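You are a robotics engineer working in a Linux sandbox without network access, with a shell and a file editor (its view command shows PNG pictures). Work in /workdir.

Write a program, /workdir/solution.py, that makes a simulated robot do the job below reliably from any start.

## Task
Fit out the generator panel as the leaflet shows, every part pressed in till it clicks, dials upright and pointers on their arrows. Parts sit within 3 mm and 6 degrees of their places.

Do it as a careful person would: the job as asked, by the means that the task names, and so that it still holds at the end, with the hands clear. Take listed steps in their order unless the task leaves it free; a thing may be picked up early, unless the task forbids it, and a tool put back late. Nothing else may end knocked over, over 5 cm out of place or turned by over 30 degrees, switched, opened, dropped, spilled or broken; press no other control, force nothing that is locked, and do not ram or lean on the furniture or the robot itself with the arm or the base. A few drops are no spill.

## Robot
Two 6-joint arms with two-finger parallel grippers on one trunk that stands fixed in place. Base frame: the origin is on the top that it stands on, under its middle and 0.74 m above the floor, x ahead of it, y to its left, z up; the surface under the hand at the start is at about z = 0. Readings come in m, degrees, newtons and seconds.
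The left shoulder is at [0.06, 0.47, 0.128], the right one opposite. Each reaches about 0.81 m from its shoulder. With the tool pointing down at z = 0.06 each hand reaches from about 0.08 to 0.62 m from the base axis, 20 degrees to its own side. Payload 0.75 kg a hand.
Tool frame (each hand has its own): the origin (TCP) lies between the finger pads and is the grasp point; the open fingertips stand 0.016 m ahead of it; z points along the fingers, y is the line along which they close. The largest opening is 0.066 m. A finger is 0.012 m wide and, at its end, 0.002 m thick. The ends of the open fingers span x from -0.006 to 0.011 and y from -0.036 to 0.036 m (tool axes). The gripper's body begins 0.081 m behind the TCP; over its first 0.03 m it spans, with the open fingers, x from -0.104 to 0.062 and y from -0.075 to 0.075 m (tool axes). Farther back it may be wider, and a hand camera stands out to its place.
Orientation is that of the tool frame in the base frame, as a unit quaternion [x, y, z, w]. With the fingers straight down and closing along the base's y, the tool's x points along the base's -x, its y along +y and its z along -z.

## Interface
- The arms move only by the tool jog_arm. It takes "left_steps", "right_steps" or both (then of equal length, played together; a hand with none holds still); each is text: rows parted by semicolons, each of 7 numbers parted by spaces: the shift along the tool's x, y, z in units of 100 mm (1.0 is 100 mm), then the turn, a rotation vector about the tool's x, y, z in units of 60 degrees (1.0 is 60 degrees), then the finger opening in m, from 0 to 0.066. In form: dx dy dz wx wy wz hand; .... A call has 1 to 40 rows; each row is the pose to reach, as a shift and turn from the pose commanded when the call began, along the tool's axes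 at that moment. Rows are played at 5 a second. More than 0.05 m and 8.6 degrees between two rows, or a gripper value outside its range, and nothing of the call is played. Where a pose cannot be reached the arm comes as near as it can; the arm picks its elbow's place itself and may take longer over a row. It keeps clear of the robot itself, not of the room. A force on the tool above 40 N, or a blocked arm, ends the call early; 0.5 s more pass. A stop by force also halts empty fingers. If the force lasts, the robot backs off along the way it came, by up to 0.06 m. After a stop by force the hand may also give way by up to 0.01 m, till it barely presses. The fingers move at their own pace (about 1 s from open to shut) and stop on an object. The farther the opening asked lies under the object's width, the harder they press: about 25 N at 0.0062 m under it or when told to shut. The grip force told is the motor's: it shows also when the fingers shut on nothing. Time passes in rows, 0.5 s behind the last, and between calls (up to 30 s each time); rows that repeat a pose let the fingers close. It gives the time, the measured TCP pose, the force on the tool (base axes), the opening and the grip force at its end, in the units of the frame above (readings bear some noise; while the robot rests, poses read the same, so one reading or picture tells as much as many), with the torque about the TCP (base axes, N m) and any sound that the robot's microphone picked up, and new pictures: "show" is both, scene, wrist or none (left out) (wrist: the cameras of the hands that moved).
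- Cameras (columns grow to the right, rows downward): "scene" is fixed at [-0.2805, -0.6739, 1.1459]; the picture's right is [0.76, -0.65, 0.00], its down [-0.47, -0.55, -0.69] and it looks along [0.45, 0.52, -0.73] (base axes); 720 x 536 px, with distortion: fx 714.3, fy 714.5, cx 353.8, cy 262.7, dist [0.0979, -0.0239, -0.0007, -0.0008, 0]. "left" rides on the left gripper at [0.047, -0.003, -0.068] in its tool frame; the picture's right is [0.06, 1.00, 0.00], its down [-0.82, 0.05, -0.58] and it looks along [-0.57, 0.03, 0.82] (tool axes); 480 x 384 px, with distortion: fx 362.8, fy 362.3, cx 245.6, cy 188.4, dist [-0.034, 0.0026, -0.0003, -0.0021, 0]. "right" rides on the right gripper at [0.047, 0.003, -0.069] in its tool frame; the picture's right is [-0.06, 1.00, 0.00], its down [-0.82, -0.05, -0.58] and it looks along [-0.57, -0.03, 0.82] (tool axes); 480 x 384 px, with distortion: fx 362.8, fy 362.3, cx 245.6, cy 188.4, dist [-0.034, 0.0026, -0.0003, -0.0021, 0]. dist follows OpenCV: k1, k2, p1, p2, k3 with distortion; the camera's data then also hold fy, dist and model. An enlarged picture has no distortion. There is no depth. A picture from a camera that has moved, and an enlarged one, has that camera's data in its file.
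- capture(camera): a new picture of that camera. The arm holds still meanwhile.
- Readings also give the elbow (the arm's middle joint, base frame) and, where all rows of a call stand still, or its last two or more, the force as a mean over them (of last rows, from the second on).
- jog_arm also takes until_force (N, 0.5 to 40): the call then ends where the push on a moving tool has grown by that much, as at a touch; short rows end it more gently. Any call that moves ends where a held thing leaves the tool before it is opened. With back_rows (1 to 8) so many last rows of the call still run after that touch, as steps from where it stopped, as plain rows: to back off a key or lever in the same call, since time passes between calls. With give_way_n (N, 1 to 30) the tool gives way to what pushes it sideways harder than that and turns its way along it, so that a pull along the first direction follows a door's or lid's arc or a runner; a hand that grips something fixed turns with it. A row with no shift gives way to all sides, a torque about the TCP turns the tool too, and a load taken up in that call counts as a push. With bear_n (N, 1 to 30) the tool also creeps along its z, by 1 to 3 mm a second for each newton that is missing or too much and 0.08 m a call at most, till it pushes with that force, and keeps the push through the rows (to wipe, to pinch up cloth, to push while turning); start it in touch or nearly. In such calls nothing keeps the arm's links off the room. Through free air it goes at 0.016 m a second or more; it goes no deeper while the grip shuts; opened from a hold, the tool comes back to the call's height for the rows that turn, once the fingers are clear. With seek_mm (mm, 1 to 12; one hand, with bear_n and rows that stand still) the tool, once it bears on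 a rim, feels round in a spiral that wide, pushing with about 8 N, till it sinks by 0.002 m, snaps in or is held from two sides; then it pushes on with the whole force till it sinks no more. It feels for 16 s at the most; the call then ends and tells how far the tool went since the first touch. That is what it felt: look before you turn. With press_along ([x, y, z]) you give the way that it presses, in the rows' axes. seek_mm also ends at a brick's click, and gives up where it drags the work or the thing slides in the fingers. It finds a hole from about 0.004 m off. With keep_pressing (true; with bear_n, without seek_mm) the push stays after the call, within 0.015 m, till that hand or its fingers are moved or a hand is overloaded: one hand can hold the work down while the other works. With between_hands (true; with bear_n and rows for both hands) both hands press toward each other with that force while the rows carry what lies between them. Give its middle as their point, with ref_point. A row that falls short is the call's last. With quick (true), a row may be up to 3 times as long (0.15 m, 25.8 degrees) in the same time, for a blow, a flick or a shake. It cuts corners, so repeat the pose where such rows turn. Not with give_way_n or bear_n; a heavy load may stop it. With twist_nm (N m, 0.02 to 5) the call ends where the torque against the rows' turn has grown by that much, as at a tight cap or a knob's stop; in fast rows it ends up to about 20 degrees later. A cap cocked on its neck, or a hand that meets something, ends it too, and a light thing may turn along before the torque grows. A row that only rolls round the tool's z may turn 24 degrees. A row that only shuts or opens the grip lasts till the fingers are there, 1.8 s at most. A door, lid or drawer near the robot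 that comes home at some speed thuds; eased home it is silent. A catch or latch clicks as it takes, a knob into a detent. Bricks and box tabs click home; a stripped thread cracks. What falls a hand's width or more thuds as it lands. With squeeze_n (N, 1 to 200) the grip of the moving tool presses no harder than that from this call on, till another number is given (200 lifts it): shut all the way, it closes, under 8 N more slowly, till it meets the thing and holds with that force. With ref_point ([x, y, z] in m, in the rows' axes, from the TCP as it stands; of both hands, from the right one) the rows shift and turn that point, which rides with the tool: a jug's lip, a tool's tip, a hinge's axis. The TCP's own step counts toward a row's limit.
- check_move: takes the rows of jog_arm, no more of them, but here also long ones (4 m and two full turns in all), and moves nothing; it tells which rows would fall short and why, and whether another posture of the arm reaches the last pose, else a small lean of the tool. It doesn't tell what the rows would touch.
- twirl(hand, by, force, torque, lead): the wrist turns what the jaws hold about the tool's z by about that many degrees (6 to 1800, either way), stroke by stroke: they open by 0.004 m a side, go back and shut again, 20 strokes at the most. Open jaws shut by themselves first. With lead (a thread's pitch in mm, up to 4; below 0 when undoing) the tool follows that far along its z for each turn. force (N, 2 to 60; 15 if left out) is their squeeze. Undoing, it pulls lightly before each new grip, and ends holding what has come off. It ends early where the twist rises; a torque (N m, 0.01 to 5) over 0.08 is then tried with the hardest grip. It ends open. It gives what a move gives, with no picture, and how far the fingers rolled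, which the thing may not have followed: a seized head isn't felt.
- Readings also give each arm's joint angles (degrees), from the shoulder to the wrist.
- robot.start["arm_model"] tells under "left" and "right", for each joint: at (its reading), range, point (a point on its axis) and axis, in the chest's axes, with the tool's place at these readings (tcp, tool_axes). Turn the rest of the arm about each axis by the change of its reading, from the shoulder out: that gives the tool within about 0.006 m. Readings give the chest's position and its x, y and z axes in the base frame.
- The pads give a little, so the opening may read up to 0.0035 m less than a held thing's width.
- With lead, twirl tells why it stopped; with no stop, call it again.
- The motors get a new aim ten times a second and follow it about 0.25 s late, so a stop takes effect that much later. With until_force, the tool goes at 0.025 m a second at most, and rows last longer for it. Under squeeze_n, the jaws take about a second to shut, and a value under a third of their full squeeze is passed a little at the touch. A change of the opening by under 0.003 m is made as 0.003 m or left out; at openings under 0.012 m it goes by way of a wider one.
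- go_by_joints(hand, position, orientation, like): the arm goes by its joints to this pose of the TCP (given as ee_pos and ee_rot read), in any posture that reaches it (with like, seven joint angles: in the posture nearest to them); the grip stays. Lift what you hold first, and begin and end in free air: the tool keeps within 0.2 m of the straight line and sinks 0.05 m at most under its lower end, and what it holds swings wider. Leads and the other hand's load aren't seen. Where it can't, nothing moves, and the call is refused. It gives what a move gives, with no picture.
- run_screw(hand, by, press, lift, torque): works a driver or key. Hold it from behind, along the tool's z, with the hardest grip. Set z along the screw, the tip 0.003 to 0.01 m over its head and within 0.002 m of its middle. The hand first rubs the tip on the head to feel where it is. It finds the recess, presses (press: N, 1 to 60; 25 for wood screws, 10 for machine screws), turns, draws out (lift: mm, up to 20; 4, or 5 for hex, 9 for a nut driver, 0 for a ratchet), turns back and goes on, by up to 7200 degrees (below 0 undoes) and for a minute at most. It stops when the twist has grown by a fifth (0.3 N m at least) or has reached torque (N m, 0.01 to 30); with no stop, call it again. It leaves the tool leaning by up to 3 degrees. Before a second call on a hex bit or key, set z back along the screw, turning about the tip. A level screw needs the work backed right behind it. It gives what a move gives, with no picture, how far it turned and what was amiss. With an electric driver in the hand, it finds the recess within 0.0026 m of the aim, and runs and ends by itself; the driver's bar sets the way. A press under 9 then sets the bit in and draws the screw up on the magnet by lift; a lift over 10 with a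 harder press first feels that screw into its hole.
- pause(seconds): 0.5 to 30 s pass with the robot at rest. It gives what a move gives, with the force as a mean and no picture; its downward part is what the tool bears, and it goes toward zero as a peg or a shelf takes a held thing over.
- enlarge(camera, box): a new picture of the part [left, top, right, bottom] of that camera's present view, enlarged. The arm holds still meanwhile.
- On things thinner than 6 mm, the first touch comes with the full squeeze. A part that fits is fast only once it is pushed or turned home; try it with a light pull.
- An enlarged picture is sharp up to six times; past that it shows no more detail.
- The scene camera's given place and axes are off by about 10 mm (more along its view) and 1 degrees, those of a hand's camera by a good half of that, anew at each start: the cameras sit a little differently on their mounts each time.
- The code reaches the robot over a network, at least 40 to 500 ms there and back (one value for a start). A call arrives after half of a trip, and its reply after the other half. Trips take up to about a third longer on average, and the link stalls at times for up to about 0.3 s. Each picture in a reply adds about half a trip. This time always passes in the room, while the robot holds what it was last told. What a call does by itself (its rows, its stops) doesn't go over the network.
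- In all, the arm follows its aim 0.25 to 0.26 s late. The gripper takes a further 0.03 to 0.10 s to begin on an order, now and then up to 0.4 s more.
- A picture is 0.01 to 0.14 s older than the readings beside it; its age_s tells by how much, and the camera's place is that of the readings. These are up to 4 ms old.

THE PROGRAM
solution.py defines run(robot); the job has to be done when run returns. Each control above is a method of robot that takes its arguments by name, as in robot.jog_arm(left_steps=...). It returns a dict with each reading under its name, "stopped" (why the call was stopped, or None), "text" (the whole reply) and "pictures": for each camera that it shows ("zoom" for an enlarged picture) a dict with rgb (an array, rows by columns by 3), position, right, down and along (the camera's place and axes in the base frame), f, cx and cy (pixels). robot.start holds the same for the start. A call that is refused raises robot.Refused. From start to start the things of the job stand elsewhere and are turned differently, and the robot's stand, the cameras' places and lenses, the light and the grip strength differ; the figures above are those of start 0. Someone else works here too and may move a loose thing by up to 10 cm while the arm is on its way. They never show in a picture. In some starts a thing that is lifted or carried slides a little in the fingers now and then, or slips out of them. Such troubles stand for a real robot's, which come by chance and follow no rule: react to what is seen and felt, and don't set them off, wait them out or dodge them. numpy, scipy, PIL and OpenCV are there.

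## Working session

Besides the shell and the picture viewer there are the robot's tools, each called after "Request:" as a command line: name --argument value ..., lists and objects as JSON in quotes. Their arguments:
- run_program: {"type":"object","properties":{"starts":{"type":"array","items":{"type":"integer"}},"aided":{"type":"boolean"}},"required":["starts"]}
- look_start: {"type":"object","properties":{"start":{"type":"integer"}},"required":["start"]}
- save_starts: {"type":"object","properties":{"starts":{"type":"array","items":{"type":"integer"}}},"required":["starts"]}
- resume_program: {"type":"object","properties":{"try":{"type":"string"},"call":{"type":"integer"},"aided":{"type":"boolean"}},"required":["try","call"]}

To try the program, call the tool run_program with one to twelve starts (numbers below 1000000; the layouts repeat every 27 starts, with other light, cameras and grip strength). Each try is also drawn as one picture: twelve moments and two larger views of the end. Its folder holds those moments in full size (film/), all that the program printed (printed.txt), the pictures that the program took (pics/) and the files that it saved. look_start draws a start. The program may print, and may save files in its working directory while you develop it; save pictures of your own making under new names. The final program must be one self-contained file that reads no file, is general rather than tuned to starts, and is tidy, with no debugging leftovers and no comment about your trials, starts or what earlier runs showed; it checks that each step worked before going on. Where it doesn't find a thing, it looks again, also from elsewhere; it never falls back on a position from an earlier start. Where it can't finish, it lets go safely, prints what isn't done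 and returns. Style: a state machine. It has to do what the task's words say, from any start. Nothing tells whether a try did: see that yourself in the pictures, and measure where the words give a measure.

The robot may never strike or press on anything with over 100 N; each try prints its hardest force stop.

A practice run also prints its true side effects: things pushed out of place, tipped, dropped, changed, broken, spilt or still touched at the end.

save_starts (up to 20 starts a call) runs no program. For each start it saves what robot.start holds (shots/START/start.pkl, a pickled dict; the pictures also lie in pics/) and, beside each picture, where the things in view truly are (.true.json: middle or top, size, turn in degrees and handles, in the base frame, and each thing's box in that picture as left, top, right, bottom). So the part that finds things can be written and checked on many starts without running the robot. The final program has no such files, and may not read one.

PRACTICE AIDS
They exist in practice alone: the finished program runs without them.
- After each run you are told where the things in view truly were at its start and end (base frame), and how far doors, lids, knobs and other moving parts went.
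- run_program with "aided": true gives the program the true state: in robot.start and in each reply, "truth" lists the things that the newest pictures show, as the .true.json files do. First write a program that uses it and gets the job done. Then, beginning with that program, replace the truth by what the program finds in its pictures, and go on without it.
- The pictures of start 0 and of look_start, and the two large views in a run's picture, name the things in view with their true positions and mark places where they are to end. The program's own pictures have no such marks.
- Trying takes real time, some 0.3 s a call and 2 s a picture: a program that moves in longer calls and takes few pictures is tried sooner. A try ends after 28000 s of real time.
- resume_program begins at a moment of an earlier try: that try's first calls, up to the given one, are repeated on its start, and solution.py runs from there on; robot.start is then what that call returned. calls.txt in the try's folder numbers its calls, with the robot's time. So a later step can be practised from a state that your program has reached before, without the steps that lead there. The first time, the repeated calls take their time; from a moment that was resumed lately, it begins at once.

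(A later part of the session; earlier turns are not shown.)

```bash
cd /workdir && cat src/h_scene.py && cat dev/harness.py && cat dev/build.py
```

```text
from g_plan import *  # build: drop


# ------------------------------------------------------- knowing the work top

PANEL_AREA = np.array([.3, .14, PANEL_TOP])


class Bench:
    """The two arms and all that their cameras have found. One arm is out, the other parked."""

    def __init__(self, robot):
        self.arms = {side: Arm(robot, side) for side in SHOULDER}
        self.arm, self.dice = self.arms['right'], np.random.default_rng(0)
        self.panel, self.clutter = Panel(), Clutter()
        self.loose, self.sightings, self.on_table = [kind for kind, _ in KIT], [], []
        self.upset = {}  # the odds that the part in work has fallen, by its kind

    @property
    def clicks(self):
        return sum(arm.clicks for arm in self.arms.values())

    def parts(self):
        """Where the loose parts most likely are."""
        return share_out(self.sightings, self.loose)

    def forget(self, part):
        self.sightings = [other for other in self.sightings if not other.overlaps(part)]

    def room(self, without=None):
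        heights = self.clutter.heights()
        if self.panel.pose is not None:
            for points in [carry(self.panel.pose, self.panel.corners)] + self.panel.bodies():
                stamp(heights, points)
        parts = self.parts()
        strays = [stray for stray in self.sightings if not any(stray.overlaps(part, 15 * MM) for part in parts)]
        for part in parts + strays:
            if not (without and part.overlaps(without)):
                stamp(heights, part.outline)
        return Room(heights)

    def free_spots(self, room, kind):
        """Places with room for the part, between things that are known to stand on the table."""
        known = [shoulder[:2] for shoulder in SHOULDER.values()] + self.on_table
        hull = cv2.convexHull(np.float32(known))
        spots = PLACES[::12, ::12].reshape(-1, 3).astype(float)
        spots = spots[room.gap(spots) > kind.solid.radius + 22 * MM]
        return spots[[cv2.pointPolygonTest(hull, spot[:2].tolist(), True) > .02 for spot in spots]]

    def go(self, room, joints):
        self.arm.follow(route(room, self.arm, joints)[1:])

    def park(self, room):
        home = frame(SHOULDER[self.arm.side] + (.2, 0, .11), tool_axes(0.))
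        self.go(room, joints_for(self.arm.side, home))

    def use(self, room, side):
        if side != self.arm.side:
            self.park(room)
            self.arm = self.arms[side]

    def views(self, room, targets, distances, leans, sides=SHOULDER):
        """Pictures of the targets, each from another direction than those before."""
        options = [(side, joints, camera) for side in sides for distance in distances
                   for joints, camera in zip(*self.arms[side].viewpoints(
                       room, targets, distance, leans, self.dice.random()))]
        if not options:
            return
        sides, joints, cameras = map(np.array, zip(*options))
        toward = unit(cameras[:, :3, 3] - np.mean(targets, 0))
        sight = room.gap(np.mean(targets, 0) + np.c_[[.035, .05, .07, .1]] * toward[:, None]).min(1)
        costs = np.abs(np.arccos(toward[:, 2]) / DEG - 20) / 6 + 8 * np.exp(-sight / (12 * MM))
        while True:
            efforts = np.where(sides == self.arm.side, self.arm.effort(joints), 8)
            best = np.argmin(costs + efforts)
            self.use(room, str(sides[best]))
            if not len(self.arm.load):
                self.arm.grip = WIDE_OPEN
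            self.go(room, joints[best])
            costs = costs + 20 * np.exp(-length(toward - toward[best]) / .3)
            yield self.arm.look()

    def find_panel(self):
        """Look over the middle of the table till the panel is found."""
        room, targets = self.room(), PANEL_AREA + lattice(np.full(2, .05), .05).reshape(-1, 3)
        for view in itertools.islice(self.views(room, targets, (.4,), (15, 25, 35), ['left']), 5):
            pose = match_panel(view, self.panel, frame(PANEL_AREA), .22, np.arange(0, 360, 5) * DEG)
            pose, _, share = view.fit(self.panel, pose, doubt((20, 20, 15), (3, 3, 5)), (10, 7, 5, 4, 3, 2, 2))
            log('overview', share, pose[:3, 3] / MM)  # dev
            if share > .6:
                self.panel.pose = frame(view.meet(view.project(pose[:3, 3]), PANEL_TOP),
                                        turn(2, bearing(pose[:3, 0])))
                return
        raise Trouble('the panel was not found')

    def relocate_panel(self):
        """Look whether the panel has been moved, and if so where to."""
        panel, targets = self.panel, [self.panel.pose[:3, 3]]
        views = self.views(self.room(), targets, (.26, .32), (0, 15, 30), [self.arm.side])
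        for view in itertools.islice(views, 4):
            self.arm.hide_load(view)
            pose = match_panel(view, panel, panel.pose, .13, np.arange(-45, 46, 3) * DEG)
            pose, _, share = view.fit(panel, pose, doubt((15, 15, 3), (1, 1, 3)), WIDE_SEARCH)
            log('relocate', 'share %.2f' % share, change_to(pose, panel.pose) / doubt(1, 1))  # dev
            if share > .6:
                pose = frame(view.meet(view.project(pose[:3, 3]), PANEL_TOP),
                             turn(2, bearing(pose[:3, 0])))
                if length(carry(pose, panel.corners) - carry(panel.pose, panel.corners)).max() > 3 * MM:
                    panel.pose = pose
                return
        raise Trouble('the panel was not found again')

    def calibrate(self, side, records):
        """Learn the arm's errors, and the table's colour, from views of the panel."""
        room, arm, used, colours = self.room(), self.arms[side], [], []
        self.use(room, side)
        targets = carry(self.panel.pose, lattice(np.array([.07, .03]), .035).reshape(-1, 3)[::2])
        around = PLACES[::4, ::4].reshape(-1, 3)
        around = around[self.panel.covers(around, .09) & ~self.panel.covers(around, .04)]
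        for _ in range(10):
            joints, cameras = map(np.concatenate, zip(*(
                arm.viewpoints(room, targets, distance, (-15, 0, 15, 30))
                for distance in ((.2, .24, .29) if used else (.27, .32)))))
            novelty = np.min([length((joints - other) * (2, 1.5, 1, 1.5, 1, .5)) for other in used] or [0], 0)
            used.append(joints[np.argmax(3 * novelty - (3 if used else 15) * cameras[:, 2, 2] - arm.effort(joints) / 2)])
            self.go(room, used[-1])
            view = arm.look()
            pose = match_panel(view, self.panel, self.panel.pose, .07, np.arange(-6, 7, 2) * DEG)
            pose, information, share = view.fit(self.panel, pose, doubt(15, 3), WIDE_SEARCH)
            log('calibrate', side, 'share %.2f' % share, change_to(pose, self.panel.pose) / doubt(1, 1))  # dev
            if share > .6:
                spread = inverse(information) + np.diag(doubt(.3, .15) ** 2)
                records.append((side, arm.read, inverse(view.pose) @ pose, np.linalg.cholesky(inverse(spread)).T))
                self.panel.pose = calibrate(self.arms, records, self.panel.pose)
                pixels = view.project(around)
                colours.append(sample(view.rgb, pixels[view.sees(pixels)]))
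            if len(colours) == 6:
                arm.table = np.median(np.vstack(colours), 0)
                return
        raise Trouble(f'the {side} hand did not get enough clear views of the panel')

    def is_credible(self, part):
        """On the panel a sighting has to be sure, and clear of what is known to stand there."""
        place = carry(inverse(self.panel.pose), part.middle)[0]
        belongs = any(kind is part.kind and length(place[:2] / MM - at) < 10 for kind, at in KIT)
        known = self.panel.fitted if belongs else self.panel.standing
        return (all(length(place[:2] - pose[:2, 3]) > 10 * MM for _, pose in known)
                and (place[2] < 0 or part.score > SURE))

    def study(self, view, expected=()):
        """Take in the parts and the bare table that the view shows."""
        finder = Finder(view, self.arm.table, self.panel, self.upset)
        found = finder.find(dict.fromkeys(self.loose), [*self.sightings, *expected])
        found = [part for part in found if self.is_credible(part)]
        for old in self.sightings:
            again = max((new.score for new in found if new.kind is old.kind and new.overlaps(old)), default=0)
            old.score *= 0 if again > .75 * old.score else 1 if again else finder.doubt_of(old)
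        self.sightings = best_of(found + [old for old in self.sightings if old.score > LIKELY])
        bare = finder.bare * (1 - view.hull(self.panel.box()))
        margin = disc(2 * int(9 * MM * view.focal / view.eye[2]) + 1)
        for part in set(found) & set(self.parts()):
            bare |= cv2.dilate(view.hull(part.outline), margin)
        self.clutter.carve(view, bare, finder.likeness[..., PAINT_NUMBER['white']] > 100)
        self.clutter.upper_bound[self.panel.covers(PLACES, 22 * MM)] = 0
        log('study', self.arm.side, [(p.kind.name, round(float(p.score), 2), round(float(p.pose[2, 2]), 1)) for p in found if p in self.parts()])  # dev
        return found, bare

    def table_spots(self):
        """Places all over the table, as far as the arms reach."""
        spots = PLACES[56:330:12, 160:540:12].reshape(-1, 3).astype(float)
        near = np.min([length((spots - at)[:, :2]) for at in SHOULDER.values()], 0) < .67
        return spots[near & (mounts()[cells(spots)] == 0) & ~self.panel.covers(spots, 10 * MM)]

    def sweeps(self, centre):
        """Sweeps of ever wider circles round the place, on the table and on the panel."""
        top = carry(self.panel.pose, lattice(PANEL_HALF - 15 * MM, .03).reshape(-1, 3))
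        spots = np.vstack([self.table_spots(), top])
        away = np.zeros(len(spots)) if centre is None else length((spots - centre)[:, :2])
        for inner, outer in ((0, .13), (.13, .28), (.28, np.inf)):
            ring = spots[(away >= inner) & (away < outer)]
            if len(ring):
                yield from self.sweep(ring, 1)

    def sweep(self, spots, least):
        """Study view after view till fewer than `least` of the spots remain to be had in one.

        A spot is done once it has shown as bare, or has been in view from two directions.
        """
        room, options, spots = self.room(), [], spots.astype(np.float32)
        targets = PLACES[70:340:28, 170:540:28].reshape(-1, 3) + (*self.dice.uniform(-.03, .03, 2), 0)
        targets = targets[length(targets[:, None] - spots).min(1) < .1]
        for side, arm in self.arms.items():
            joints, cameras = arm.viewpoints(room, targets, .3, (-15, 0, 18, 35), self.dice.random())
            options += [(side, *option, arm.would_see(option[1], spots)) for option in zip(joints, cameras)]
        sides, joints, cameras, covered = map(np.array, zip(*options))
        needs = np.ones(len(spots))
        while True:
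            gains = covered @ needs
            efforts = np.where(sides == self.arm.side, self.arm.effort(joints), 10)
            best = np.argmax(gains * (gains >= least) / (efforts + 4))
            if gains[best] < least:
                return
            self.use(room, str(sides[best]))
            self.arm.grip = WIDE_OPEN
            self.go(room, joints[best])
            view = self.arm.look()
            bare = self.study(view)[1]
            done = covered[best].copy()
            needs[done] = np.maximum(needs[done] - .5, 0) * (sample(bare, view.project(spots[done])) == 0)
            covered[np.ix_(length(cameras[:, :3, 3] - view.eye) < .12, done)] = False
            covered[best] = False
            yield


# ---- development harness (never part of the final file)
import pickle as _pk, time as _tm, traceback as _tb, builtins as _bi, io as _io, zlib as _zl, os as _os, resource as _rs
_T0 = _tm.time(); _LOG = None; _REC = None; _OPT = {}
cv2.setNumThreads(1)
def log(*a):
    if _LOG: _bi.print('[%d %.0fs]' % (_REC.n, _REC.t), *a, file=_LOG, flush=True)
def print(*a):
    log('PRINT', *a)
    if not _LOG or not str(a[0]).startswith('Trouble'): _bi.print(*a)
_SHARED = {('k', k.name): k for k, _ in KIT}; _SHARED.update({('s', k.name): k.solid for k, _ in KIT}); _SHARED.update({'holder': HOLDER, 'shaft': SHAFT})
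def _dump(obj):
    ids = {id(v): k for k, v in _SHARED.items()}
    class P(_pk.Pickler):
        def persistent_id(s, o):
            if id(o) in ids: return ids[id(o)]
            if o is _REC: return 'robot'
            if _REC and o is _REC.Refused: return 'refused'
            n = type(o).__name__
            if n in ('generator', 'chain'): return 'none'
            if n == 'View': return ('view', o.pose, o.focal, o.centre, np.packbits(o.clear > .5))
            if n in ('Leg', 'Landing'): return ('tuple', n, tuple(o))
            if n in ('Job', 'Bench', 'Arm', 'Panel', 'Clutter', 'Step', 'Sighting', 'type') and isinstance(o, type) and o.__name__ in globals() and o.__module__ == Job.__module__: return ('class', o.__name__)
    f = _io.BytesIO(); P(f, 4).dump(obj); return _zl.compress(f.getvalue(), 3)
def _load(data):
    class U(_pk.Unpickler):
        def persistent_load(s, k):
            if k == 'robot': return _REC
            if k == 'refused': return _REC.Refused if _REC else Trouble
            if k == 'none': return None
            if k[0] == 'view':
                v = View(dict(rgb=np.zeros((384, 480, 3), 'u1'), f=k[2], cx=k[3][0], cy=k[3][1]), k[1]); v.clear = np.unpackbits(k[4]).reshape(384, 480).astype('f4'); return v
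            if k[0] == 'tuple': return globals()[k[1]](*k[2])
            if k[0] == 'class': return globals()[k[1]]
            return _SHARED[k]
    return U(_io.BytesIO(_zl.decompress(data))).load()
class _Stop(BaseException): pass
def checkpoint(job, state):
    log('== ' + state.__name__, job.steps[0].kind.name if job.steps else '', 'cpu %.0f' % _tm.process_time())
    with open('states.pkl', 'ab') as f: _pk.dump((_REC.n, state.__name__, _dump(job)), f)
    if _OPT.get('hook'): exec(_OPT['hook'], globals(), dict(job=job, state=state))
    if job.prepared and len(job.steps) <= 18 - _OPT.get('steps', 99) or _REC.t > _OPT.get('until', 1e9): raise _Stop()
def keep(tag, view, body, pose):
    with open('keep.pkl', 'ab') as f: _pk.dump((_REC.n, tag, getattr(body, 'name', 'panel'), pose), f)
_look = Arm.look
def _looked(arm):
    v = _look(arm)
    with open('keep.pkl', 'ab') as f: _pk.dump((_REC.n, 'view', arm.side, (v.pose, arm.tool, arm.opening, arm.table)), f)
    return v
Arm.look = _looked
class _Recorder:
    def __init__(s, robot):
        s.robot, s.start, s.Refused, s.n, s.t = robot, robot.start, robot.Refused, 0, 0
        s.f = open('rec.pkl', 'wb'); _pk.dump(robot.start, s.f)
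    def __getattr__(s, name):
        def call(**k):
            r = getattr(s.robot, name)(**k); s.n += 1; s.t = r.get('time_s', s.t)
            lean = {a: b for a, b in r.items() if a != 'pictures'}
            lean['pictures'] = {c: {a: b for a, b in p.items() if a != 'rgb'} for c, p in r.get('pictures', {}).items()}
            _pk.dump((name, k, lean), s.f); s.f.flush()
            odd = [l for l in r['text'].split('\n') if l and not l.startswith(('time_s', 'left_', 'right_', 'chest', 'left joints', 'right joints', 'stops so far'))]
            if name != 'enlarge' and (odd or r.get('stopped')): log('   <', name, ' | '.join(odd)[:330])
            return r
        return call
def _states(run):
    f = open(run + '/states.pkl', 'rb')
    try:
        while 1: yield _pk.load(f)
    except EOFError: pass
def run(robot):
    global _LOG, _REC
    np.set_printoptions(suppress=True, precision=2, linewidth=200)
    _LOG = open('log.txt', 'w'); _REC = _Recorder(robot)
    try:
        if _OPT.get('resume'):
            n, name, data = [e for e in _states('/workdir/' + _OPT['resume'][0]) if e[0] == _OPT['resume'][1]][0]
            _REC.n = n; job = _load(data); exec(_OPT.get('setup', ''), globals(), dict(job=job)); job.run(getattr(job, _OPT.get('state', name)))
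        else:
            job = Job(_REC); exec(_OPT.get('setup', ''), globals(), dict(job=job)); job.run(job.prepare)
    except _Stop: pass
    except Exception as e:
        log(_tb.format_exc()); _bi.print('CRASH', repr(e)[:200])
    log('real %.0f s, cpu %.0f s, %d MB' % (_tm.time() - _T0, _tm.process_time(), _rs.getrusage(0).ru_maxrss / 1e3))
def _drops(job, leans, height, spare=.05):
    job.dropped = []
    def wrap(f):
        def g(job):
            kind = job.step.kind
            if kind.name in job.dropped: return f(job)
            job.dropped.append(kind.name); b = job.bench; room = b.room(); arm = job.arm
            spots = b.free_spots(room, kind); spots = spots[room.gap(spots) > spare]
            axes = tool_axes(HEADINGS[:, None], np.array([np.random.default_rng(int(b.panel.pose[0, 3] * 1e6) + len(job.dropped)).choice(leans)]) * DEG).reshape(-1, 3, 3)
            tools = frame(spots[:, None] + (0, 0, height), axes).reshape(-1, 4, 4); j, m = arm.solve(tools); j = j[m > 3 * DEG]
            j = j[room.clearance(arm.side, j, .066, arm.load) > .015]
            if not len(j): return f(job)
            b.go(room, j[np.argmin(arm.effort(j))]); grip = arm.grip; arm.set_grip(.066); arm.set_grip(.066); arm.set_grip(grip)
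            raise Trouble('TESTDROP')
        g.__name__ = f.__name__; return g
    Job.insert, Job.set_down = wrap(Job.insert), wrap(Job.set_down)
def _drops2(job, share=.6):
    job.dropped = []
    f = Job.insert
    def insert(job):
        kind = job.step.kind
        if kind.name in job.dropped: return f(job)
        job.dropped.append(kind.name); b = job.bench; room = b.room(); arm = job.arm; job.seen = b.panel.pose
        dice = np.random.default_rng(int(b.panel.pose[0, 3] * 1e6) + len(job.dropped))
        goal = job.socket_pose(kind.mouth)
        if dice.random() < share: goal = nudged(goal, doubt((4, 4, 8), (6, 6, 8)) * dice.uniform(-1, 1, 6) - doubt((0, 0, 6), 0))
        else:
            spot = carry(b.panel.pose, np.r_[PANEL_HALF * dice.uniform(-.9, .9, 2), 0])[0]
            other = frame((*(spot - job.socket_middle())[:2], .012)) @ goal
            goal = other if arm.solve(raised(other, HOVER))[1] > 3 * DEG else goal
        job.hover(room, goal); grip = arm.grip; arm.set_grip(.066); arm.set_grip(.066); arm.set_grip(grip)
        raise Trouble('TESTDROP %s' % (carry(inverse(b.panel.pose @ job.step.seat), job.held.pose[:3, 3])[0] / MM).round())
    Job.insert = insert
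# build.py -> final file; build.py "dict(steps=3,resume=('runs/..',n))" -> with harness
import sys,glob
dev=len(sys.argv)>1
s=''.join(''.join(l for l in open(f) if '# build: drop' not in l and (dev or not l.rstrip().endswith('# dev'))) for f in sorted(glob.glob('/workdir/src/*.py')))
if dev:
    s+=open('/workdir/dev/harness.py').read(); open('/workdir/dev/sol.py','w').write(s); s+='_OPT.update(%r)\n'%eval(sys.argv[1])
open('/workdir/solution.py','w').write(s); compile(s,'solution.py','exec'); print(len(s.splitlines()),'lines')
```

```bash
cd /workdir && cp -r src src_036 && python3 dev/build.py "dict(until=1400,steps=3,setup='_drops2(job)')" && cat src/f_arm.py
```

```text
2425 lines
from e_room import *  # build: drop


# ---------------------------------------------------------------------- arms

WIDE_OPEN = 66 * MM
FAST, SLOW = .22, .05
MOST_TRIM = doubt(10, 3)

# The joints' lag behind their aims: a fixed part and a part for each metre of reach.
SAG = np.array([[0, .22, -.25, 0, -.07, 0], [0, -3.1, 0, 0, 0, 0]]) * DEG
FRICTION = np.array([[.12, .35, .3, .15, .18, .12], [0, 1.4, 0, 0, 0, 0]]) * DEG
STIFFNESS = np.array([200, 300, 450, 35, 50, 25])  # N m for each radian

# The joints' errors: an offset at the middle posture and a slope from there.
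ERROR_DOUBT = np.array([[1.2, .6, .4, 2.5, 1.5, 1.5], [.3, .3, .3, .5, .5, .3]]) * DEG
MIDDLE = np.array([0, 10, 90, 0, 80, 0]) * DEG


def slack(side, read, way):
    """How far the aims must lead the joints, for their sag and their friction along the way."""
    reach = length((links(side, read)[2] - SHOULDER[side])[..., :2])[..., None]
    return SAG[0] + SAG[1] * reach + way * (FRICTION[0] + FRICTION[1] * reach)


class Arm:
    """One arm with its camera.

    Poses and joints are true ones, but for three in the motors' terms: `read` is what they
    tell, `wanted` what they should tell, and `aim` what they were told.
    """

    def __init__(self, robot, side):
        self.robot, self.side, self.grip, self.load = robot, side, WIDE_OPEN, NO_LOAD
        self.errors, self.clicks, self.table = np.zeros_like(ERROR_DOUBT), 0, None
        self.note(robot.start)
        self.told_mount = (inverse(links(side, self.read)[0])
                           @ camera_pose(robot.start['pictures'][side]))
        self.mount, self.mounted, self.blank = self.told_mount, False, None
        self.relax()

    def note(self, reply):
        tool = frame(reply[self.side + '_ee_pos'],
                     Rotation.from_quat(reply[self.side + '_ee_rot']).as_matrix())
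        self.read, self.opening = joints_for(self.side, tool), reply[self.side + '_opening']
        self.reply = reply
        heard = reply['text'].partition('heard:')[2].partition('\n')[0]
        self.clicks += 'snap' in heard or 'click' in heard

    def relax(self):
        """Aim at where the arm is, which also ends any push."""
        self.wanted, self.way, self.trim = self.read, np.zeros(6), np.zeros(6)
        self.aim = np.clip(self.read + slack(self.side, self.read, self.way), *LIMITS[self.side])
        pose = links(self.side, self.aim)[0]
        self.note(self.robot.go_by_joints(
            hand=self.side, position=pose[:3, 3].tolist(), like=self.reply[self.side + '_joint angles'],
            orientation=Rotation.from_matrix(pose[:3, :3]).as_quat().tolist()))

    def true(self, read, errors=None):
        """The joints' true angles at these readings."""
        offset, slope = self.errors if errors is None else errors
        return read + offset + slope * (read - MIDDLE)

    def reading(self, joints):
        return (joints - self.errors[0] + self.errors[1] * MIDDLE) / (1 + self.errors[1])

    def solve(self, tools):
        """Joint angles for tool poses, and the angle by which they keep within their limits."""
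        joints = joints_for(self.side, tools)
        read, (least, most) = self.reading(joints), LIMITS[self.side]
        return joints, np.minimum(np.minimum(read - least, most - read).min(-1),
                                  MOST_FOLD - read[..., 2] - read[..., 4])

    @property
    def joints(self):
        return self.true(self.read)

    @property
    def tool(self):
        return links(self.side, self.joints)[0]

    def play(self, aims, **options):
        """Send the arm through these aims, one to a row."""
        while len(aims):
            poses = inverse(links(self.side, self.aim)[0]) @ links(self.side, aims[:40])[0]
            turns = Rotation.from_matrix(poses[:, :3, :3]).as_rotvec()
            count = min(len(poses), 1 + np.argmax(np.r_[length(turns) > 110 * DEG, True]))
            table = np.c_[poses[:, :3, 3] / .1, turns / (60 * DEG), np.full(len(poses), self.grip)]
            rows = ';'.join(' '.join(f'{x:.6f}' for x in row) for row in table[:count])
            self.note(self.robot.jog_arm(**{self.side + '_steps': rows}, **options))
            self.aim, aims = aims[count - 1], aims[count:]
            halt = self.reply['stopped'] or 'out of reach' in self.reply['text'] and 'out of reach'
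            if halt and 'bear_n' not in options:
                self.relax()
                raise Trouble(f'the {self.side} arm was halted: {halt}')

    def follow(self, path, speed=FAST, correction=None):
        """Go through these joint angles; with a correction, make up that share of the last miss."""
        path = densely([self.wanted, *self.reading(np.array(path))], .2 * DEG)
        ways = np.array(list(itertools.accumulate(
            np.diff(path, axis=0), lambda way, step: np.clip(way + step / (.15 * DEG), -1, 1),
            initial=self.way)))
        miss = change_to(*links(self.side, np.array([self.wanted, self.read]))[0])
        trim = np.zeros(6) if correction is None else np.clip(self.trim + correction * miss, -MOST_TRIM, MOST_TRIM)
        leading = links(self.side, path + slack(self.side, path, ways))[0]
        aims = joints_for(self.side, nudged(leading, np.linspace(self.trim, trim, len(path))))
        aims = np.clip(aims, *LIMITS[self.side])
        aims[0], self.wanted, self.way, self.trim = self.aim, path[-1], ways[-1], trim
        tools, aimed = links(self.side, path)[0], links(self.side, aims)[0]
        steps, jumps = change_to(tools[1:], tools[:-1]), change_to(aimed[1:], aimed[:-1])
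        effort = np.maximum.reduce([length(steps[:, :3]) * 5 / speed, length(jumps[:, :3]) * 5 / FAST,
                                    length(jumps[:, 3:]) / (7 * DEG),
                                    np.abs(np.diff(aims, axis=0)).max(1) / (8 * DEG)])
        clock = np.r_[0, np.cumsum(effort + 1e-9)]
        shares = np.r_[.4, .8, np.ones(max(0, int(clock[-1] - 1.4))), .8, .4] if clock[-1] > 1 else np.r_[.7, .3]
        ticks = np.cumsum(shares) / shares.sum() * clock[-1]
        self.play(np.stack([np.interp(ticks, clock, column) for column in aims.T], 1))

    def glide(self, goal, speed=SLOW, correction=0.):
        """Take the tool straight to the pose."""
        start = links(self.side, self.true(self.wanted))[0]
        change = change_to(goal, start)
        self.follow(joints_for(self.side, nudged(start, np.linspace(0, change, 9)[1:])), speed, correction)

    def home_in(self, goal, back, gaps):
        """Come up to the pose in steps, from so far along `back`, each making up the last miss."""
        for count, gap in enumerate(gaps):
            self.glide(frame(gap * MM * back) @ goal, correction=.8 if count else 0)

    def make_up(self, goal, leeway):
        """Try for the pose once more if it was missed by more than the leeway; gives the miss."""
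        if length(goal[:3, 3] - self.tool[:3, 3]) > leeway:
            self.glide(goal, correction=.8)
        return goal[:3, 3] - self.tool[:3, 3]

    def lift(self, height):
        """Go straight up."""
        start = links(self.side, self.true(self.wanted))[0]
        self.glide(raised(start, min(height, 12 * MM)))
        if height > 12 * MM:
            self.glide(raised(start, height), 2 * SLOW)

    def set_grip(self, opening):
        self.grip = float(np.clip(opening, 0, WIDE_OPEN))
        self.play(self.aim[None])

    def stir(self, goal, radius):
        """Circle slowly round the pose."""
        self.follow(joints_for(self.side, frame(spiral(radius, 48)) @ goal), SLOW / 4)

    def press(self, forces, sway=0.):
        """Push straight down with one force after the other till it clicks, then ease off.

        The soft joints give way sideways as well as upward, so they are driven aslant.
        """
        places = links(self.side, self.joints + 1e-4 * np.eye(7, 6))[0][:, :3, 3]
        levers = places[:6] - places[6]
        way = unit(-(levers[:, 2] / STIFFNESS) @ levers)
        way = unit(np.r_[way[:2], min(way[2], -1.4 * length(way[:2]))])
        along = way @ links(self.side, self.aim + self.joints - self.read)[0][:3, :3]
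        shifts = np.vstack([np.zeros((5, 3)), spiral(sway, 16 if sway else 4)])
        aims, clicks = joints_for(self.side, frame(shifts) @ links(self.side, self.aim)[0]), self.clicks
        before = self.tool  # dev
        for force in forces:
            self.play(aims, bear_n=-force * way[2], press_along=along.tolist())
            log('bear', force, way, 'drift', change_to(self.tool, before) / doubt(1, 1), self.reply[self.side + '_ft_force'])  # dev
            if self.clicks > clicks or self.reply['stopped']:
                break
        self.relax()

    def picture(self):
        """An undistorted picture, and the joints' readings that go with it."""
        picture = self.robot.enlarge(camera=self.side, box=[0, 0, 480, 384])['pictures']['zoom']
        self.read = joints_for(self.side, camera_pose(picture) @ inverse(self.told_mount))
        return picture

    def look(self):
        """A view without the fingers. The first ones also show how the camera sits on the hand."""
        picture = self.picture()
        if not self.mounted:
            pose, _, share = find_fingers(View(picture, self.told_mount), self.opening)
            log('fingers', self.side, share, change_to(pose, np.eye(4)) / doubt(1, 1))  # dev
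            if share > .7:
                self.mount, self.mounted = inverse(pose) @ self.told_mount, True
        view = View(picture, self.tool @ self.mount)
        for hull in Fingers(self.opening).hulls:
            view.cover(carry(self.tool, hull), 3)
        if self.blank is None:
            self.blank = View(picture, self.mount)
            self.blank.clear = cv2.erode(view.clear, disc(41), borderValue=0)
        return view

    def hide_load(self, view):
        """Leave out of the view what the held part may hide."""
        for ball in self.load:
            view.cover(carry(self.tool, ball[:3] + ball[3] * OUTLOOKS))

    def would_see(self, camera, spots):
        """Which spots a camera at this pose would see from high enough, clear of the fingers."""
        seen = [self.blank.sees(self.blank.project(carry(self.mount @ inverse(camera), spots + rise * UP)))
                for rise in (0, 30 * MM)]
        return seen[0] & seen[1] & (unit(camera[:3, 3] - spots)[:, 2] > np.cos(40 * DEG))

    def viewpoints(self, room, targets, distance, leans, heading=0.):
        """Free postures from which the camera faces one of the targets, with the camera's poses."""
        headings = heading + np.arange(0, 360, 30)[:, None] * DEG
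        axes = tool_axes(headings, np.array(leans) * DEG).reshape(-1, 3, 3)
        ahead = self.mount[:3, 3] + distance * unit(self.mount[:3, 2] - .1 * self.mount[:3, 1])
        tools = frame(np.asarray(targets)[:, None] - axes @ ahead, axes).reshape(-1, 4, 4)
        joints, margins = self.solve(tools)
        joints, tools = joints[margins > 2 * DEG], tools[margins > 2 * DEG]
        free = room.clearance(self.side, joints, WIDE_OPEN, self.load) > 22 * MM
        return joints[free], tools[free] @ self.mount

    def effort(self, joints):
        """Roughly the seconds that it takes to get to these postures."""
        return np.abs(joints - self.joints).max(-1) / (35 * DEG) + 1


def calibrate(arms, sightings, panel_pose):
    """Find the joints' errors and the panel's pose that explain all sightings of the panel."""
    def unpack(x):
        pose = nudged(panel_pose, np.r_[x[:2], 0, 0, 0, x[2]])
        return pose, dict(zip(arms, x[3:].reshape(len(arms), *ERROR_DOUBT.shape) * ERROR_DOUBT))

    def misfit(x):
        pose, errors = unpack(x)
        terms = [x[:3] / (.03, .03, .1), x[3:]]
        for side, read, seen, weight in sightings:
            arm = arms[side]
            camera = links(side, arm.true(read, errors[side]))[0] @ arm.mount
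            term = weight @ change_to(camera @ seen, pose)
            terms.append(term / (1 + term @ term / 25) ** .25)
        return np.concatenate(terms)

    first = np.r_[0, 0, 0, np.ravel([arm.errors / ERROR_DOUBT for arm in arms.values()])]
    pose, errors = unpack(least_squares(misfit, first, x_scale='jac').x)
    for side, arm in arms.items():
        arm.errors = errors[side]
    return pose
```

Request:
run_program --starts '[7,14,16,22,23,3,9,10,11]'

```text
start 7: the program ran to its end; ended at 1400 s after 693 calls; force stops 3, the hardest at 42 N; side effects: none; picture: runs/036_start7/film.png
truly, at the start (base frame, m): generator panel middle [0.324, 0.148, 0.033], turned -85.0 degrees; square speed meter middle [0.089, 0.333, 0.02], turned 112.0 degrees; round oil gauge middle [0.565, -0.193, 0.02], turned 22.0 degrees; alarm buzzer middle [0.328, 0.383, 0.017], turned -79.0 degrees; red mushroom button middle [0.093, -0.11, 0.024], turned 149.0 degrees; panel bulb middle [0.177, 0.39, 0.007], turned -20.0 degrees; panel bulb middle [0.153, 0.151, 0.007], turned -135.0 degrees; panel bulb middle [0.581, 0.424, 0.007], turned 96.0 degrees; panel bulb middle [0.419, -0.128, 0.007], turned 148.0 degrees; white lamp lens middle [0.479, -0.157, 0.014], turned -36.0 degrees; green lamp lens middle [0.081, 0.169, 0.014], turned -163.0 degrees; orange lamp lens middle [0.167, 0.071, 0.014], turned 17.0 degrees; red lamp lens middle [0.516, 0.339, 0.014], turned -77.0 degrees; blue push button middle [0.179, -0.058, 0.013], turned 31.0 degrees; green push button middle [0.505, 0.422, 0.013], turned -175.0 degrees; red push button middle [0.236, -0.152, 0.013], turned -118.0 degrees
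truly, at the end (base frame, m): generator panel middle [0.324, 0.148, 0.033], turned -85.0 degrees; square speed meter middle [0.375, 0.267, 0.062], turned -170.0 degrees; round oil gauge middle [0.381, 0.195, 0.044], turned -86.0 degrees; alarm buzzer middle [0.387, 0.123, 0.049], turned -163.0 degrees; red mushroom button middle [0.093, -0.11, 0.024], turned 149.0 degrees; panel bulb middle [0.177, 0.39, 0.007], turned -20.0 degrees; panel bulb middle [0.153, 0.151, 0.007], turned -135.0 degrees; panel bulb middle [0.581, 0.424, 0.007], turned 96.0 degrees; panel bulb middle [0.419, -0.128, 0.007], turned 148.0 degrees; white lamp lens middle [0.479, -0.157, 0.014], turned -36.0 degrees; green lamp lens middle [0.081, 0.169, 0.014], turned -163.0 degrees; orange lamp lens middle [0.167, 0.071, 0.014], turned 17.0 degrees; red lamp lens middle [0.516, 0.339, 0.014], turned -77.0 degrees; blue push button middle [0.179, -0.058, 0.013], turned 31.0 degrees; green push button middle [0.505, 0.422, 0.013], turned -175.0 degrees; red push button middle [0.236, -0.152, 0.013], turned -118.0 degrees

start 14: the program ran to its end; ended at 888 s after 543 calls; force stops 6, the hardest at 44 N; side effects: none; picture: runs/036_start14/film.png
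truly, at the start (base frame, m): generator panel middle [0.32, 0.11, 0.033], turned -90.0 degrees; square speed meter middle [0.436, 0.347, 0.02], turned 133.0 degrees; round oil gauge middle [0.28, -0.212, 0.02], turned 165.0 degrees; alarm buzzer middle [0.293, 0.351, 0.017], turned -171.0 degrees; red mushroom button middle [0.42, -0.145, 0.024], turned 39.0 degrees; panel bulb middle [0.47, 0.27, 0.007], turned 105.0 degrees; panel bulb middle [0.186, 0.027, 0.007], turned -163.0 degrees; panel bulb middle [0.257, 0.399, 0.007], turned -40.0 degrees; panel bulb middle [0.549, -0.185, 0.007], turned 16.0 degrees; white lamp lens middle [0.61, -0.179, 0.014], turned -173.0 degrees; green lamp lens middle [0.458, 0.489, 0.014], turned -60.0 degrees; orange lamp lens middle [0.27, -0.139, 0.014], turned -90.0 degrees; red lamp lens middle [0.516, 0.397, 0.014], turned 158.0 degrees; blue push button middle [0.148, -0.136, 0.013], turned 17.0 degrees; green push button middle [0.111, 0.115, 0.013], turned -85.0 degrees; red push button middle [0.495, -0.171, 0.013], turned -154.0 degrees
truly, at the end (base frame, m): generator panel middle [0.32, 0.11, 0.033], turned -90.0 degrees; square speed meter middle [0.379, 0.234, 0.068], turned -91.0 degrees; round oil gauge middle [0.38, 0.152, 0.044], turned -90.0 degrees; alarm buzzer middle [0.38, 0.08, 0.049], turned -122.0 degrees; red mushroom button middle [0.42, -0.145, 0.024], turned 39.0 degrees; panel bulb middle [0.47, 0.27, 0.007], turned 105.0 degrees; panel bulb middle [0.186, 0.027, 0.007], turned -163.0 degrees; panel bulb middle [0.549, -0.185, 0.007], turned 16.0 degrees; white lamp lens middle [0.61, -0.179, 0.014], turned -173.0 degrees; green lamp lens middle [0.458, 0.489, 0.014], turned -60.0 degrees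; orange lamp lens middle [0.27, -0.139, 0.014], turned -90.0 degrees; red lamp lens middle [0.516, 0.397, 0.014], turned 158.0 degrees; blue push button middle [0.148, -0.136, 0.013], turned 17.0 degrees; green push button middle [0.111, 0.115, 0.013], turned -85.0 degrees; red push button middle [0.495, -0.171, 0.013], turned -154.0 degrees; yellow push button middle [0.164, 0.175, 0.013], turned -91.0 degrees

start 16: the program ran to its end; ended at 580 s after 354 calls; force stops 0; side effects: none; picture: runs/036_start16/film.png
truly, at the start (base frame, m): generator panel middle [0.323, 0.106, 0.033], turned -90.0 degrees; square speed meter middle [0.536, 0.342, 0.02], turned 101.0 degrees; round oil gauge middle [0.451, -0.169, 0.02], turned 180.0 degrees; alarm buzzer middle [0.387, 0.399, 0.017], turned 92.0 degrees; red mushroom button middle [0.265, -0.123, 0.024], turned -86.0 degrees; panel bulb middle [0.435, 0.323, 0.007], turned -146.0 degrees; panel bulb middle [0.207, -0.099, 0.007], turned 87.0 degrees; panel bulb middle [0.148, 0.195, 0.007], turned 115.0 degrees; panel bulb middle [0.1, 0.051, 0.007], turned -15.0 degrees; white lamp lens middle [0.122, 0.101, 0.014], turned 111.0 degrees; green lamp lens middle [0.293, 0.358, 0.014], turned -30.0 degrees; orange lamp lens middle [0.337, -0.197, 0.014], turned -171.0 degrees; red lamp lens middle [0.357, 0.327, 0.014], turned 125.0 degrees; blue push button middle [0.069, -0.106, 0.013], turned 40.0 degrees; green push button middle [0.228, 0.393, 0.013], turned -28.0 degrees; red push button middle [0.147, -0.122, 0.013], turned 171.0 degrees
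truly, at the end (base frame, m): generator panel middle [0.323, 0.106, 0.033], turned -90.0 degrees; square speed meter middle [0.384, 0.224, 0.044], turned -90.0 degrees; round oil gauge middle [0.383, 0.148, 0.044], turned -90.0 degrees; alarm buzzer middle [0.383, 0.076, 0.049], turned 79.0 degrees; red mushroom button middle [0.265, -0.123, 0.024], turned -86.0 degrees; panel bulb middle [0.435, 0.323, 0.007], turned -146.0 degrees; panel bulb middle [0.207, -0.099, 0.007], turned 87.0 degrees; panel bulb middle [0.148, 0.195, 0.007], turned 115.0 degrees; panel bulb middle [0.1, 0.051, 0.007], turned -15.0 degrees; white lamp lens middle [0.122, 0.101, 0.014], turned 111.0 degrees; green lamp lens middle [0.293, 0.358, 0.014], turned -30.0 degrees; orange lamp lens middle [0.337, -0.197, 0.014], turned -171.0 degrees; red lamp lens middle [0.357, 0.327, 0.014], turned 125.0 degrees; blue push button middle [0.069, -0.106, 0.013], turned 40.0 degrees; green push button middle [0.228, 0.393, 0.013], turned -28.0 degrees; red push button middle [0.147, -0.122, 0.013], turned 171.0 degrees

start 22: the program ran to its end; ended at 642 s after 392 calls; force stops 0; side effects: none; picture: runs/036_start22/film.png
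truly, at the start (base frame, m): generator panel middle [0.288, 0.142, 0.033], turned -90.0 degrees; square speed meter middle [0.452, 0.369, 0.02], turned -34.0 degrees; round oil gauge middle [0.577, -0.223, 0.02], turned -150.0 degrees; alarm buzzer middle [0.276, 0.342, 0.017], turned 74.0 degrees; red mushroom button middle [0.461, -0.055, 0.024], turned 44.0 degrees; panel bulb middle [0.321, 0.389, 0.007], turned 97.0 degrees; panel bulb middle [0.383, -0.117, 0.007], turned -179.0 degrees; panel bulb middle [0.47, 0.439, 0.007], turned 67.0 degrees; panel bulb middle [0.46, -0.15, 0.007], turned 110.0 degrees; white lamp lens middle [0.174, -0.143, 0.014], turned -173.0 degrees; green lamp lens middle [0.429, 0.15, 0.014], turned -36.0 degrees; orange lamp lens middle [0.295, -0.212, 0.014], turned 165.0 degrees; red lamp lens middle [0.517, 0.481, 0.014], turned 62.0 degrees; blue push button middle [0.279, -0.101, 0.013], turned 172.0 degrees; green push button middle [0.436, 0.293, 0.013], turned 104.0 degrees; red push button middle [0.06, -0.069, 0.013], turned 25.0 degrees
truly, at the end (base frame, m): generator panel middle [0.288, 0.142, 0.033], turned -90.0 degrees; square speed meter middle [0.348, 0.26, 0.044], turned -90.0 degrees; round oil gauge middle [0.348, 0.184, 0.044], turned -89.0 degrees; alarm buzzer middle [0.348, 0.112, 0.049], turned -12.0 degrees; red mushroom button middle [0.461, -0.055, 0.024], turned 44.0 degrees; panel bulb middle [0.321, 0.389, 0.007], turned 97.0 degrees; panel bulb middle [0.383, -0.117, 0.007], turned -179.0 degrees; panel bulb middle [0.47, 0.439, 0.007], turned 67.0 degrees; white lamp lens middle [0.174, -0.143, 0.014], turned -173.0 degrees; green lamp lens middle [0.429, 0.15, 0.014], turned -36.0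 degrees; orange lamp lens middle [0.295, -0.212, 0.014], turned 165.0 degrees; red lamp lens middle [0.517, 0.481, 0.014], turned 62.0 degrees; blue push button middle [0.279, -0.101, 0.013], turned 172.0 degrees; green push button middle [0.436, 0.293, 0.013], turned 104.0 degrees; red push button middle [0.06, -0.069, 0.013], turned 25.0 degrees; yellow push button middle [0.409, 0.439, 0.013], turned -73.0 degrees

start 23: the program ran to its end; ended at 909 s after 529 calls; force stops 2, the hardest at 43 N; side effects: none; picture: runs/036_start23/film.png
truly, at the start (base frame, m): generator panel middle [0.32, 0.11, 0.033], turned -90.0 degrees; square speed meter middle [0.287, 0.457, 0.02], turned -77.0 degrees; round oil gauge middle [0.557, -0.234, 0.02], turned 175.0 degrees; alarm buzzer middle [0.49, 0.429, 0.017], turned -174.0 degrees; red mushroom button middle [0.275, -0.108, 0.024], turned 135.0 degrees; panel bulb middle [0.055, 0.297, 0.007], turned 68.0 degrees; panel bulb middle [0.172, -0.121, 0.007], turned 35.0 degrees; panel bulb middle [0.474, 0.14, 0.007], turned -91.0 degrees; panel bulb middle [0.226, -0.181, 0.007], turned 145.0 degrees; white lamp lens middle [0.16, -0.048, 0.014], turned 154.0 degrees; green lamp lens middle [0.33, 0.382, 0.014], turned -53.0 degrees; orange lamp lens middle [0.356, -0.14, 0.014], turned 42.0 degrees; red lamp lens middle [0.533, 0.481, 0.014], turned 32.0 degrees; blue push button middle [0.127, 0.04, 0.013], turned -77.0 degrees; green push button middle [0.104, 0.151, 0.013], turned -115.0 degrees; red push button middle [0.444, -0.173, 0.013], turned 118.0 degrees
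truly, at the end (base frame, m): generator panel middle [0.32, 0.11, 0.033], turned -90.0 degrees; square speed meter middle [0.375, 0.23, 0.068], turned -104.0 degrees; round oil gauge middle [0.38, 0.152, 0.044], turned -90.0 degrees; alarm buzzer middle [0.38, 0.08, 0.049], turned -53.0 degrees; red mushroom button middle [0.275, -0.108, 0.024], turned 135.0 degrees; panel bulb middle [0.055, 0.297, 0.007], turned 68.0 degrees; panel bulb middle [0.172, -0.121, 0.007], turned 35.0 degrees; panel bulb middle [0.226, -0.181, 0.007], turned 145.0 degrees; white lamp lens middle [0.16, -0.048, 0.014], turned 154.0 degrees; green lamp lens middle [0.33, 0.382, 0.014], turned -53.0 degrees; orange lamp lens middle [0.356, -0.14, 0.014], turned 42.0 degrees; red lamp lens middle [0.533, 0.481, 0.014], turned 32.0 degrees; blue push button middle [0.127, 0.04, 0.013], turned -77.0 degrees; green push button middle [0.104, 0.151, 0.013], turned -115.0 degrees; red push button middle [0.444, -0.173, 0.013], turned 118.0 degrees; yellow push button middle [0.258, 0.339, 0.013], turned 68.0 degrees

start 3: the program ran to its end; ended at 784 s after 402 calls; force stops 0; side effects: none; picture: runs/036_start3/film.png
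truly, at the start (base frame, m): generator panel middle [0.32, 0.11, 0.033], turned -90.0 degrees; square speed meter middle [0.553, 0.396, 0.02], turned -63.0 degrees; round oil gauge middle [0.6, -0.208, 0.02], turned 121.0 degrees; alarm buzzer middle [0.262, 0.424, 0.017], turned -90.0 degrees; red mushroom button middle [0.365, -0.105, 0.024], turned 70.0 degrees; panel bulb middle [0.131, 0.265, 0.007], turned 169.0 degrees; panel bulb middle [0.299, -0.203, 0.007], turned -51.0 degrees; panel bulb middle [0.202, 0.352, 0.007], turned 116.0 degrees; panel bulb middle [0.458, 0.055, 0.007], turned -91.0 degrees; white lamp lens middle [0.124, 0.048, 0.014], turned -135.0 degrees; green lamp lens middle [0.552, 0.47, 0.014], turned -111.0 degrees; orange lamp lens middle [0.464, -0.109, 0.014], turned -79.0 degrees; red lamp lens middle [0.358, 0.462, 0.014], turned -156.0 degrees; blue push button middle [0.144, -0.021, 0.013], turned 100.0 degrees; green push button middle [0.265, 0.339, 0.013], turned 37.0 degrees; red push button middle [0.029, -0.134, 0.013], turned -12.0 degrees
truly, at the end (base frame, m): generator panel middle [0.32, 0.11, 0.033], turned -90.0 degrees; square speed meter middle [0.38, 0.228, 0.044], turned -90.0 degrees; round oil gauge middle [0.38, 0.152, 0.044], turned -90.0 degrees; alarm buzzer middle [0.38, 0.08, 0.049], turned -130.0 degrees; red mushroom button middle [0.365, -0.105, 0.024], turned 70.0 degrees; panel bulb middle [0.131, 0.265, 0.007], turned 169.0 degrees; panel bulb middle [0.299, -0.203, 0.007], turned -51.0 degrees; white lamp lens middle [0.124, 0.048, 0.014], turned -135.0 degrees; green lamp lens middle [0.552, 0.47, 0.014], turned -111.0 degrees; orange lamp lens middle [0.464, -0.109, 0.014], turned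 -79.0 degrees; red lamp lens middle [0.358, 0.462, 0.014], turned -156.0 degrees; blue push button middle [0.144, -0.021, 0.013], turned 100.0 degrees; green push button middle [0.265, 0.339, 0.013], turned 37.0 degrees; red push button middle [0.029, -0.134, 0.013], turned -12.0 degrees; yellow push button middle [0.112, 0.333, 0.013], turned -66.0 degrees; black pointer knob middle [0.348, 0.358, 0.009], turned 123.0 degrees

start 9: the program ran to its end; ended at 666 s after 363 calls; force stops 0; side effects: none; picture: runs/036_start9/film.png
truly, at the start (base frame, m): generator panel middle [0.271, 0.116, 0.033], turned 180.0 degrees; square speed meter middle [0.452, 0.276, 0.02], turned -77.0 degrees; round oil gauge middle [0.442, -0.108, 0.02], turned -68.0 degrees; alarm buzzer middle [0.513, 0.432, 0.017], turned -64.0 degrees; red mushroom button middle [0.114, -0.197, 0.024], turned -134.0 degrees; panel bulb middle [0.255, 0.442, 0.007], turned -21.0 degrees; panel bulb middle [0.239, -0.029, 0.007], turned 160.0 degrees; panel bulb middle [0.088, 0.297, 0.007], turned -92.0 degrees; panel bulb middle [0.455, -0.189, 0.007], turned 43.0 degrees; white lamp lens middle [0.13, -0.038, 0.014], turned -138.0 degrees; green lamp lens middle [0.299, 0.302, 0.014], turned -169.0 degrees; orange lamp lens middle [0.428, -0.029, 0.014], turned 147.0 degrees; red lamp lens middle [0.351, 0.312, 0.014], turned 64.0 degrees; blue push button middle [0.254, -0.147, 0.013], turned 104.0 degrees; green push button middle [0.178, 0.283, 0.013], turned 96.0 degrees; red push button middle [0.26, -0.084, 0.013], turned -129.0 degrees
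truly, at the end (base frame, m): generator panel middle [0.271, 0.116, 0.033], turned 180.0 degrees; square speed meter middle [0.389, 0.056, 0.044], turned 180.0 degrees; round oil gauge middle [0.313, 0.056, 0.044], turned 180.0 degrees; alarm buzzer middle [0.241, 0.057, 0.049], turned -168.0 degrees; red mushroom button middle [0.114, -0.197, 0.024], turned -134.0 degrees; panel bulb middle [0.239, -0.029, 0.007], turned 160.0 degrees; panel bulb middle [0.088, 0.297, 0.007], turned -92.0 degrees; panel bulb middle [0.455, -0.189, 0.007], turned 43.0 degrees; white lamp lens middle [0.13, -0.038, 0.014], turned -138.0 degrees; green lamp lens middle [0.299, 0.302, 0.014], turned -169.0 degrees; orange lamp lens middle [0.428, -0.029, 0.014], turned 147.0 degrees; red lamp lens middle [0.351, 0.312, 0.014], turned 64.0 degrees; blue push button middle [0.254, -0.147, 0.013], turned 104.0 degrees; green push button middle [0.178, 0.283, 0.013], turned 96.0 degrees; red push button middle [0.26, -0.084, 0.013], turned -129.0 degrees; yellow push button middle [0.427, 0.362, 0.013], turned 14.0 degrees

start 10: the program ran to its end; ended at 628 s after 337 calls; force stops 0; side effects: none; picture: runs/036_start10/film.png
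truly, at the start (base frame, m): generator panel middle [0.261, 0.108, 0.033], turned -92.0 degrees; square speed meter middle [0.426, 0.427, 0.02], turned -121.0 degrees; round oil gauge middle [0.448, -0.161, 0.02], turned -77.0 degrees; alarm buzzer middle [0.572, 0.411, 0.017], turned 128.0 degrees; red mushroom button middle [0.242, -0.146, 0.024], turned 119.0 degrees; panel bulb middle [0.305, 0.427, 0.007], turned 166.0 degrees; panel bulb middle [0.287, -0.23, 0.007], turned -120.0 degrees; panel bulb middle [0.155, 0.299, 0.007], turned 167.0 degrees; panel bulb middle [0.222, -0.208, 0.007], turned 16.0 degrees; white lamp lens middle [0.152, -0.093, 0.014], turned 168.0 degrees; green lamp lens middle [0.269, 0.474, 0.014], turned -63.0 degrees; orange lamp lens middle [0.01, -0.17, 0.014], turned 174.0 degrees; red lamp lens middle [0.035, 0.211, 0.014], turned -59.0 degrees; blue push button middle [0.311, -0.116, 0.013], turned -15.0 degrees; green push button middle [0.413, 0.13, 0.013], turned -38.0 degrees; yellow push button middle [0.39, 0.338, 0.013], turned 15.0 degrees
truly, at the end (base frame, m): generator panel middle [0.261, 0.108, 0.033], turned -92.0 degrees; square speed meter middle [0.325, 0.224, 0.044], turned -92.0 degrees; round oil gauge middle [0.322, 0.148, 0.044], turned -92.0 degrees; alarm buzzer middle [0.32, 0.076, 0.049], turned -176.0 degrees; red mushroom button middle [0.242, -0.146, 0.024], turned 119.0 degrees; panel bulb middle [0.305, 0.427, 0.007], turned 166.0 degrees; panel bulb middle [0.287, -0.23, 0.007], turned -120.0 degrees; panel bulb middle [0.155, 0.299, 0.007], turned 167.0 degrees; panel bulb middle [0.222, -0.208, 0.007], turned 16.0 degrees; white lamp lens middle [0.152, -0.093, 0.014], turned 168.0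 degrees; green lamp lens middle [0.269, 0.474, 0.014], turned -63.0 degrees; orange lamp lens middle [0.01, -0.17, 0.014], turned 174.0 degrees; red lamp lens middle [0.035, 0.211, 0.014], turned -59.0 degrees; blue push button middle [0.311, -0.116, 0.013], turned -15.0 degrees; green push button middle [0.413, 0.13, 0.013], turned -38.0 degrees; red push button middle [0.505, -0.27, 0.013], turned 61.0 degrees

start 11: the program ran to its end; ended at 925 s after 476 calls; force stops 0; side effects: none; picture: runs/036_start11/film.png
truly, at the start (base frame, m): generator panel middle [0.296, 0.078, 0.033], turned 172.0 degrees; square speed meter middle [0.579, 0.425, 0.02], turned 130.0 degrees; round oil gauge middle [0.512, -0.198, 0.02], turned -22.0 degrees; alarm buzzer middle [0.402, 0.432, 0.017], turned -114.0 degrees; red mushroom button middle [0.273, -0.151, 0.024], turned -109.0 degrees; panel bulb middle [0.518, 0.42, 0.007], turned -68.0 degrees; panel bulb middle [0.167, -0.17, 0.007], turned -142.0 degrees; panel bulb middle [0.063, 0.247, 0.007], turned -156.0 degrees; panel bulb middle [0.514, -0.13, 0.007], turned 30.0 degrees; white lamp lens middle [0.368, -0.093, 0.014], turned -39.0 degrees; green lamp lens middle [0.34, 0.243, 0.014], turned -150.0 degrees; orange lamp lens middle [0.446, -0.138, 0.014], turned 87.0 degrees; red lamp lens middle [0.255, 0.474, 0.014], turned 108.0 degrees; blue push button middle [0.136, -0.119, 0.013], turned -164.0 degrees; green push button middle [0.344, 0.338, 0.013], turned 142.0 degrees; red push button middle [0.196, -0.087, 0.013], turned 94.0 degrees
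truly, at the end (base frame, m): generator panel middle [0.296, 0.078, 0.033], turned 172.0 degrees; square speed meter middle [0.404, 0.003, 0.043], turned 172.0 degrees; round oil gauge middle [0.329, 0.013, 0.044], turned 172.0 degrees; alarm buzzer middle [0.258, 0.023, 0.049], turned -31.0 degrees; red mushroom button middle [0.273, -0.151, 0.024], turned -109.0 degrees; panel bulb middle [0.518, 0.42, 0.007], turned -68.0 degrees; panel bulb middle [0.167, -0.17, 0.007], turned -142.0 degrees; panel bulb middle [0.063, 0.247, 0.007], turned -156.0 degrees; panel bulb middle [0.514, -0.13, 0.007], turned 30.0 degrees; white lamp lens middle [0.368, -0.093, 0.014], turned -39.0 degrees; orange lamp lens middle [0.446, -0.138, 0.014], turned 87.0 degrees; red lamp lens middle [0.255, 0.474, 0.014], turned 108.0 degrees; blue push button middle [0.136, -0.119, 0.013], turned -164.0 degrees; green push button middle [0.344, 0.338, 0.013], turned 142.0 degrees; red push button middle [0.196, -0.087, 0.013], turned 94.0 degrees; yellow push button middle [0.464, 0.437, 0.013], turned -28.0 degrees
```

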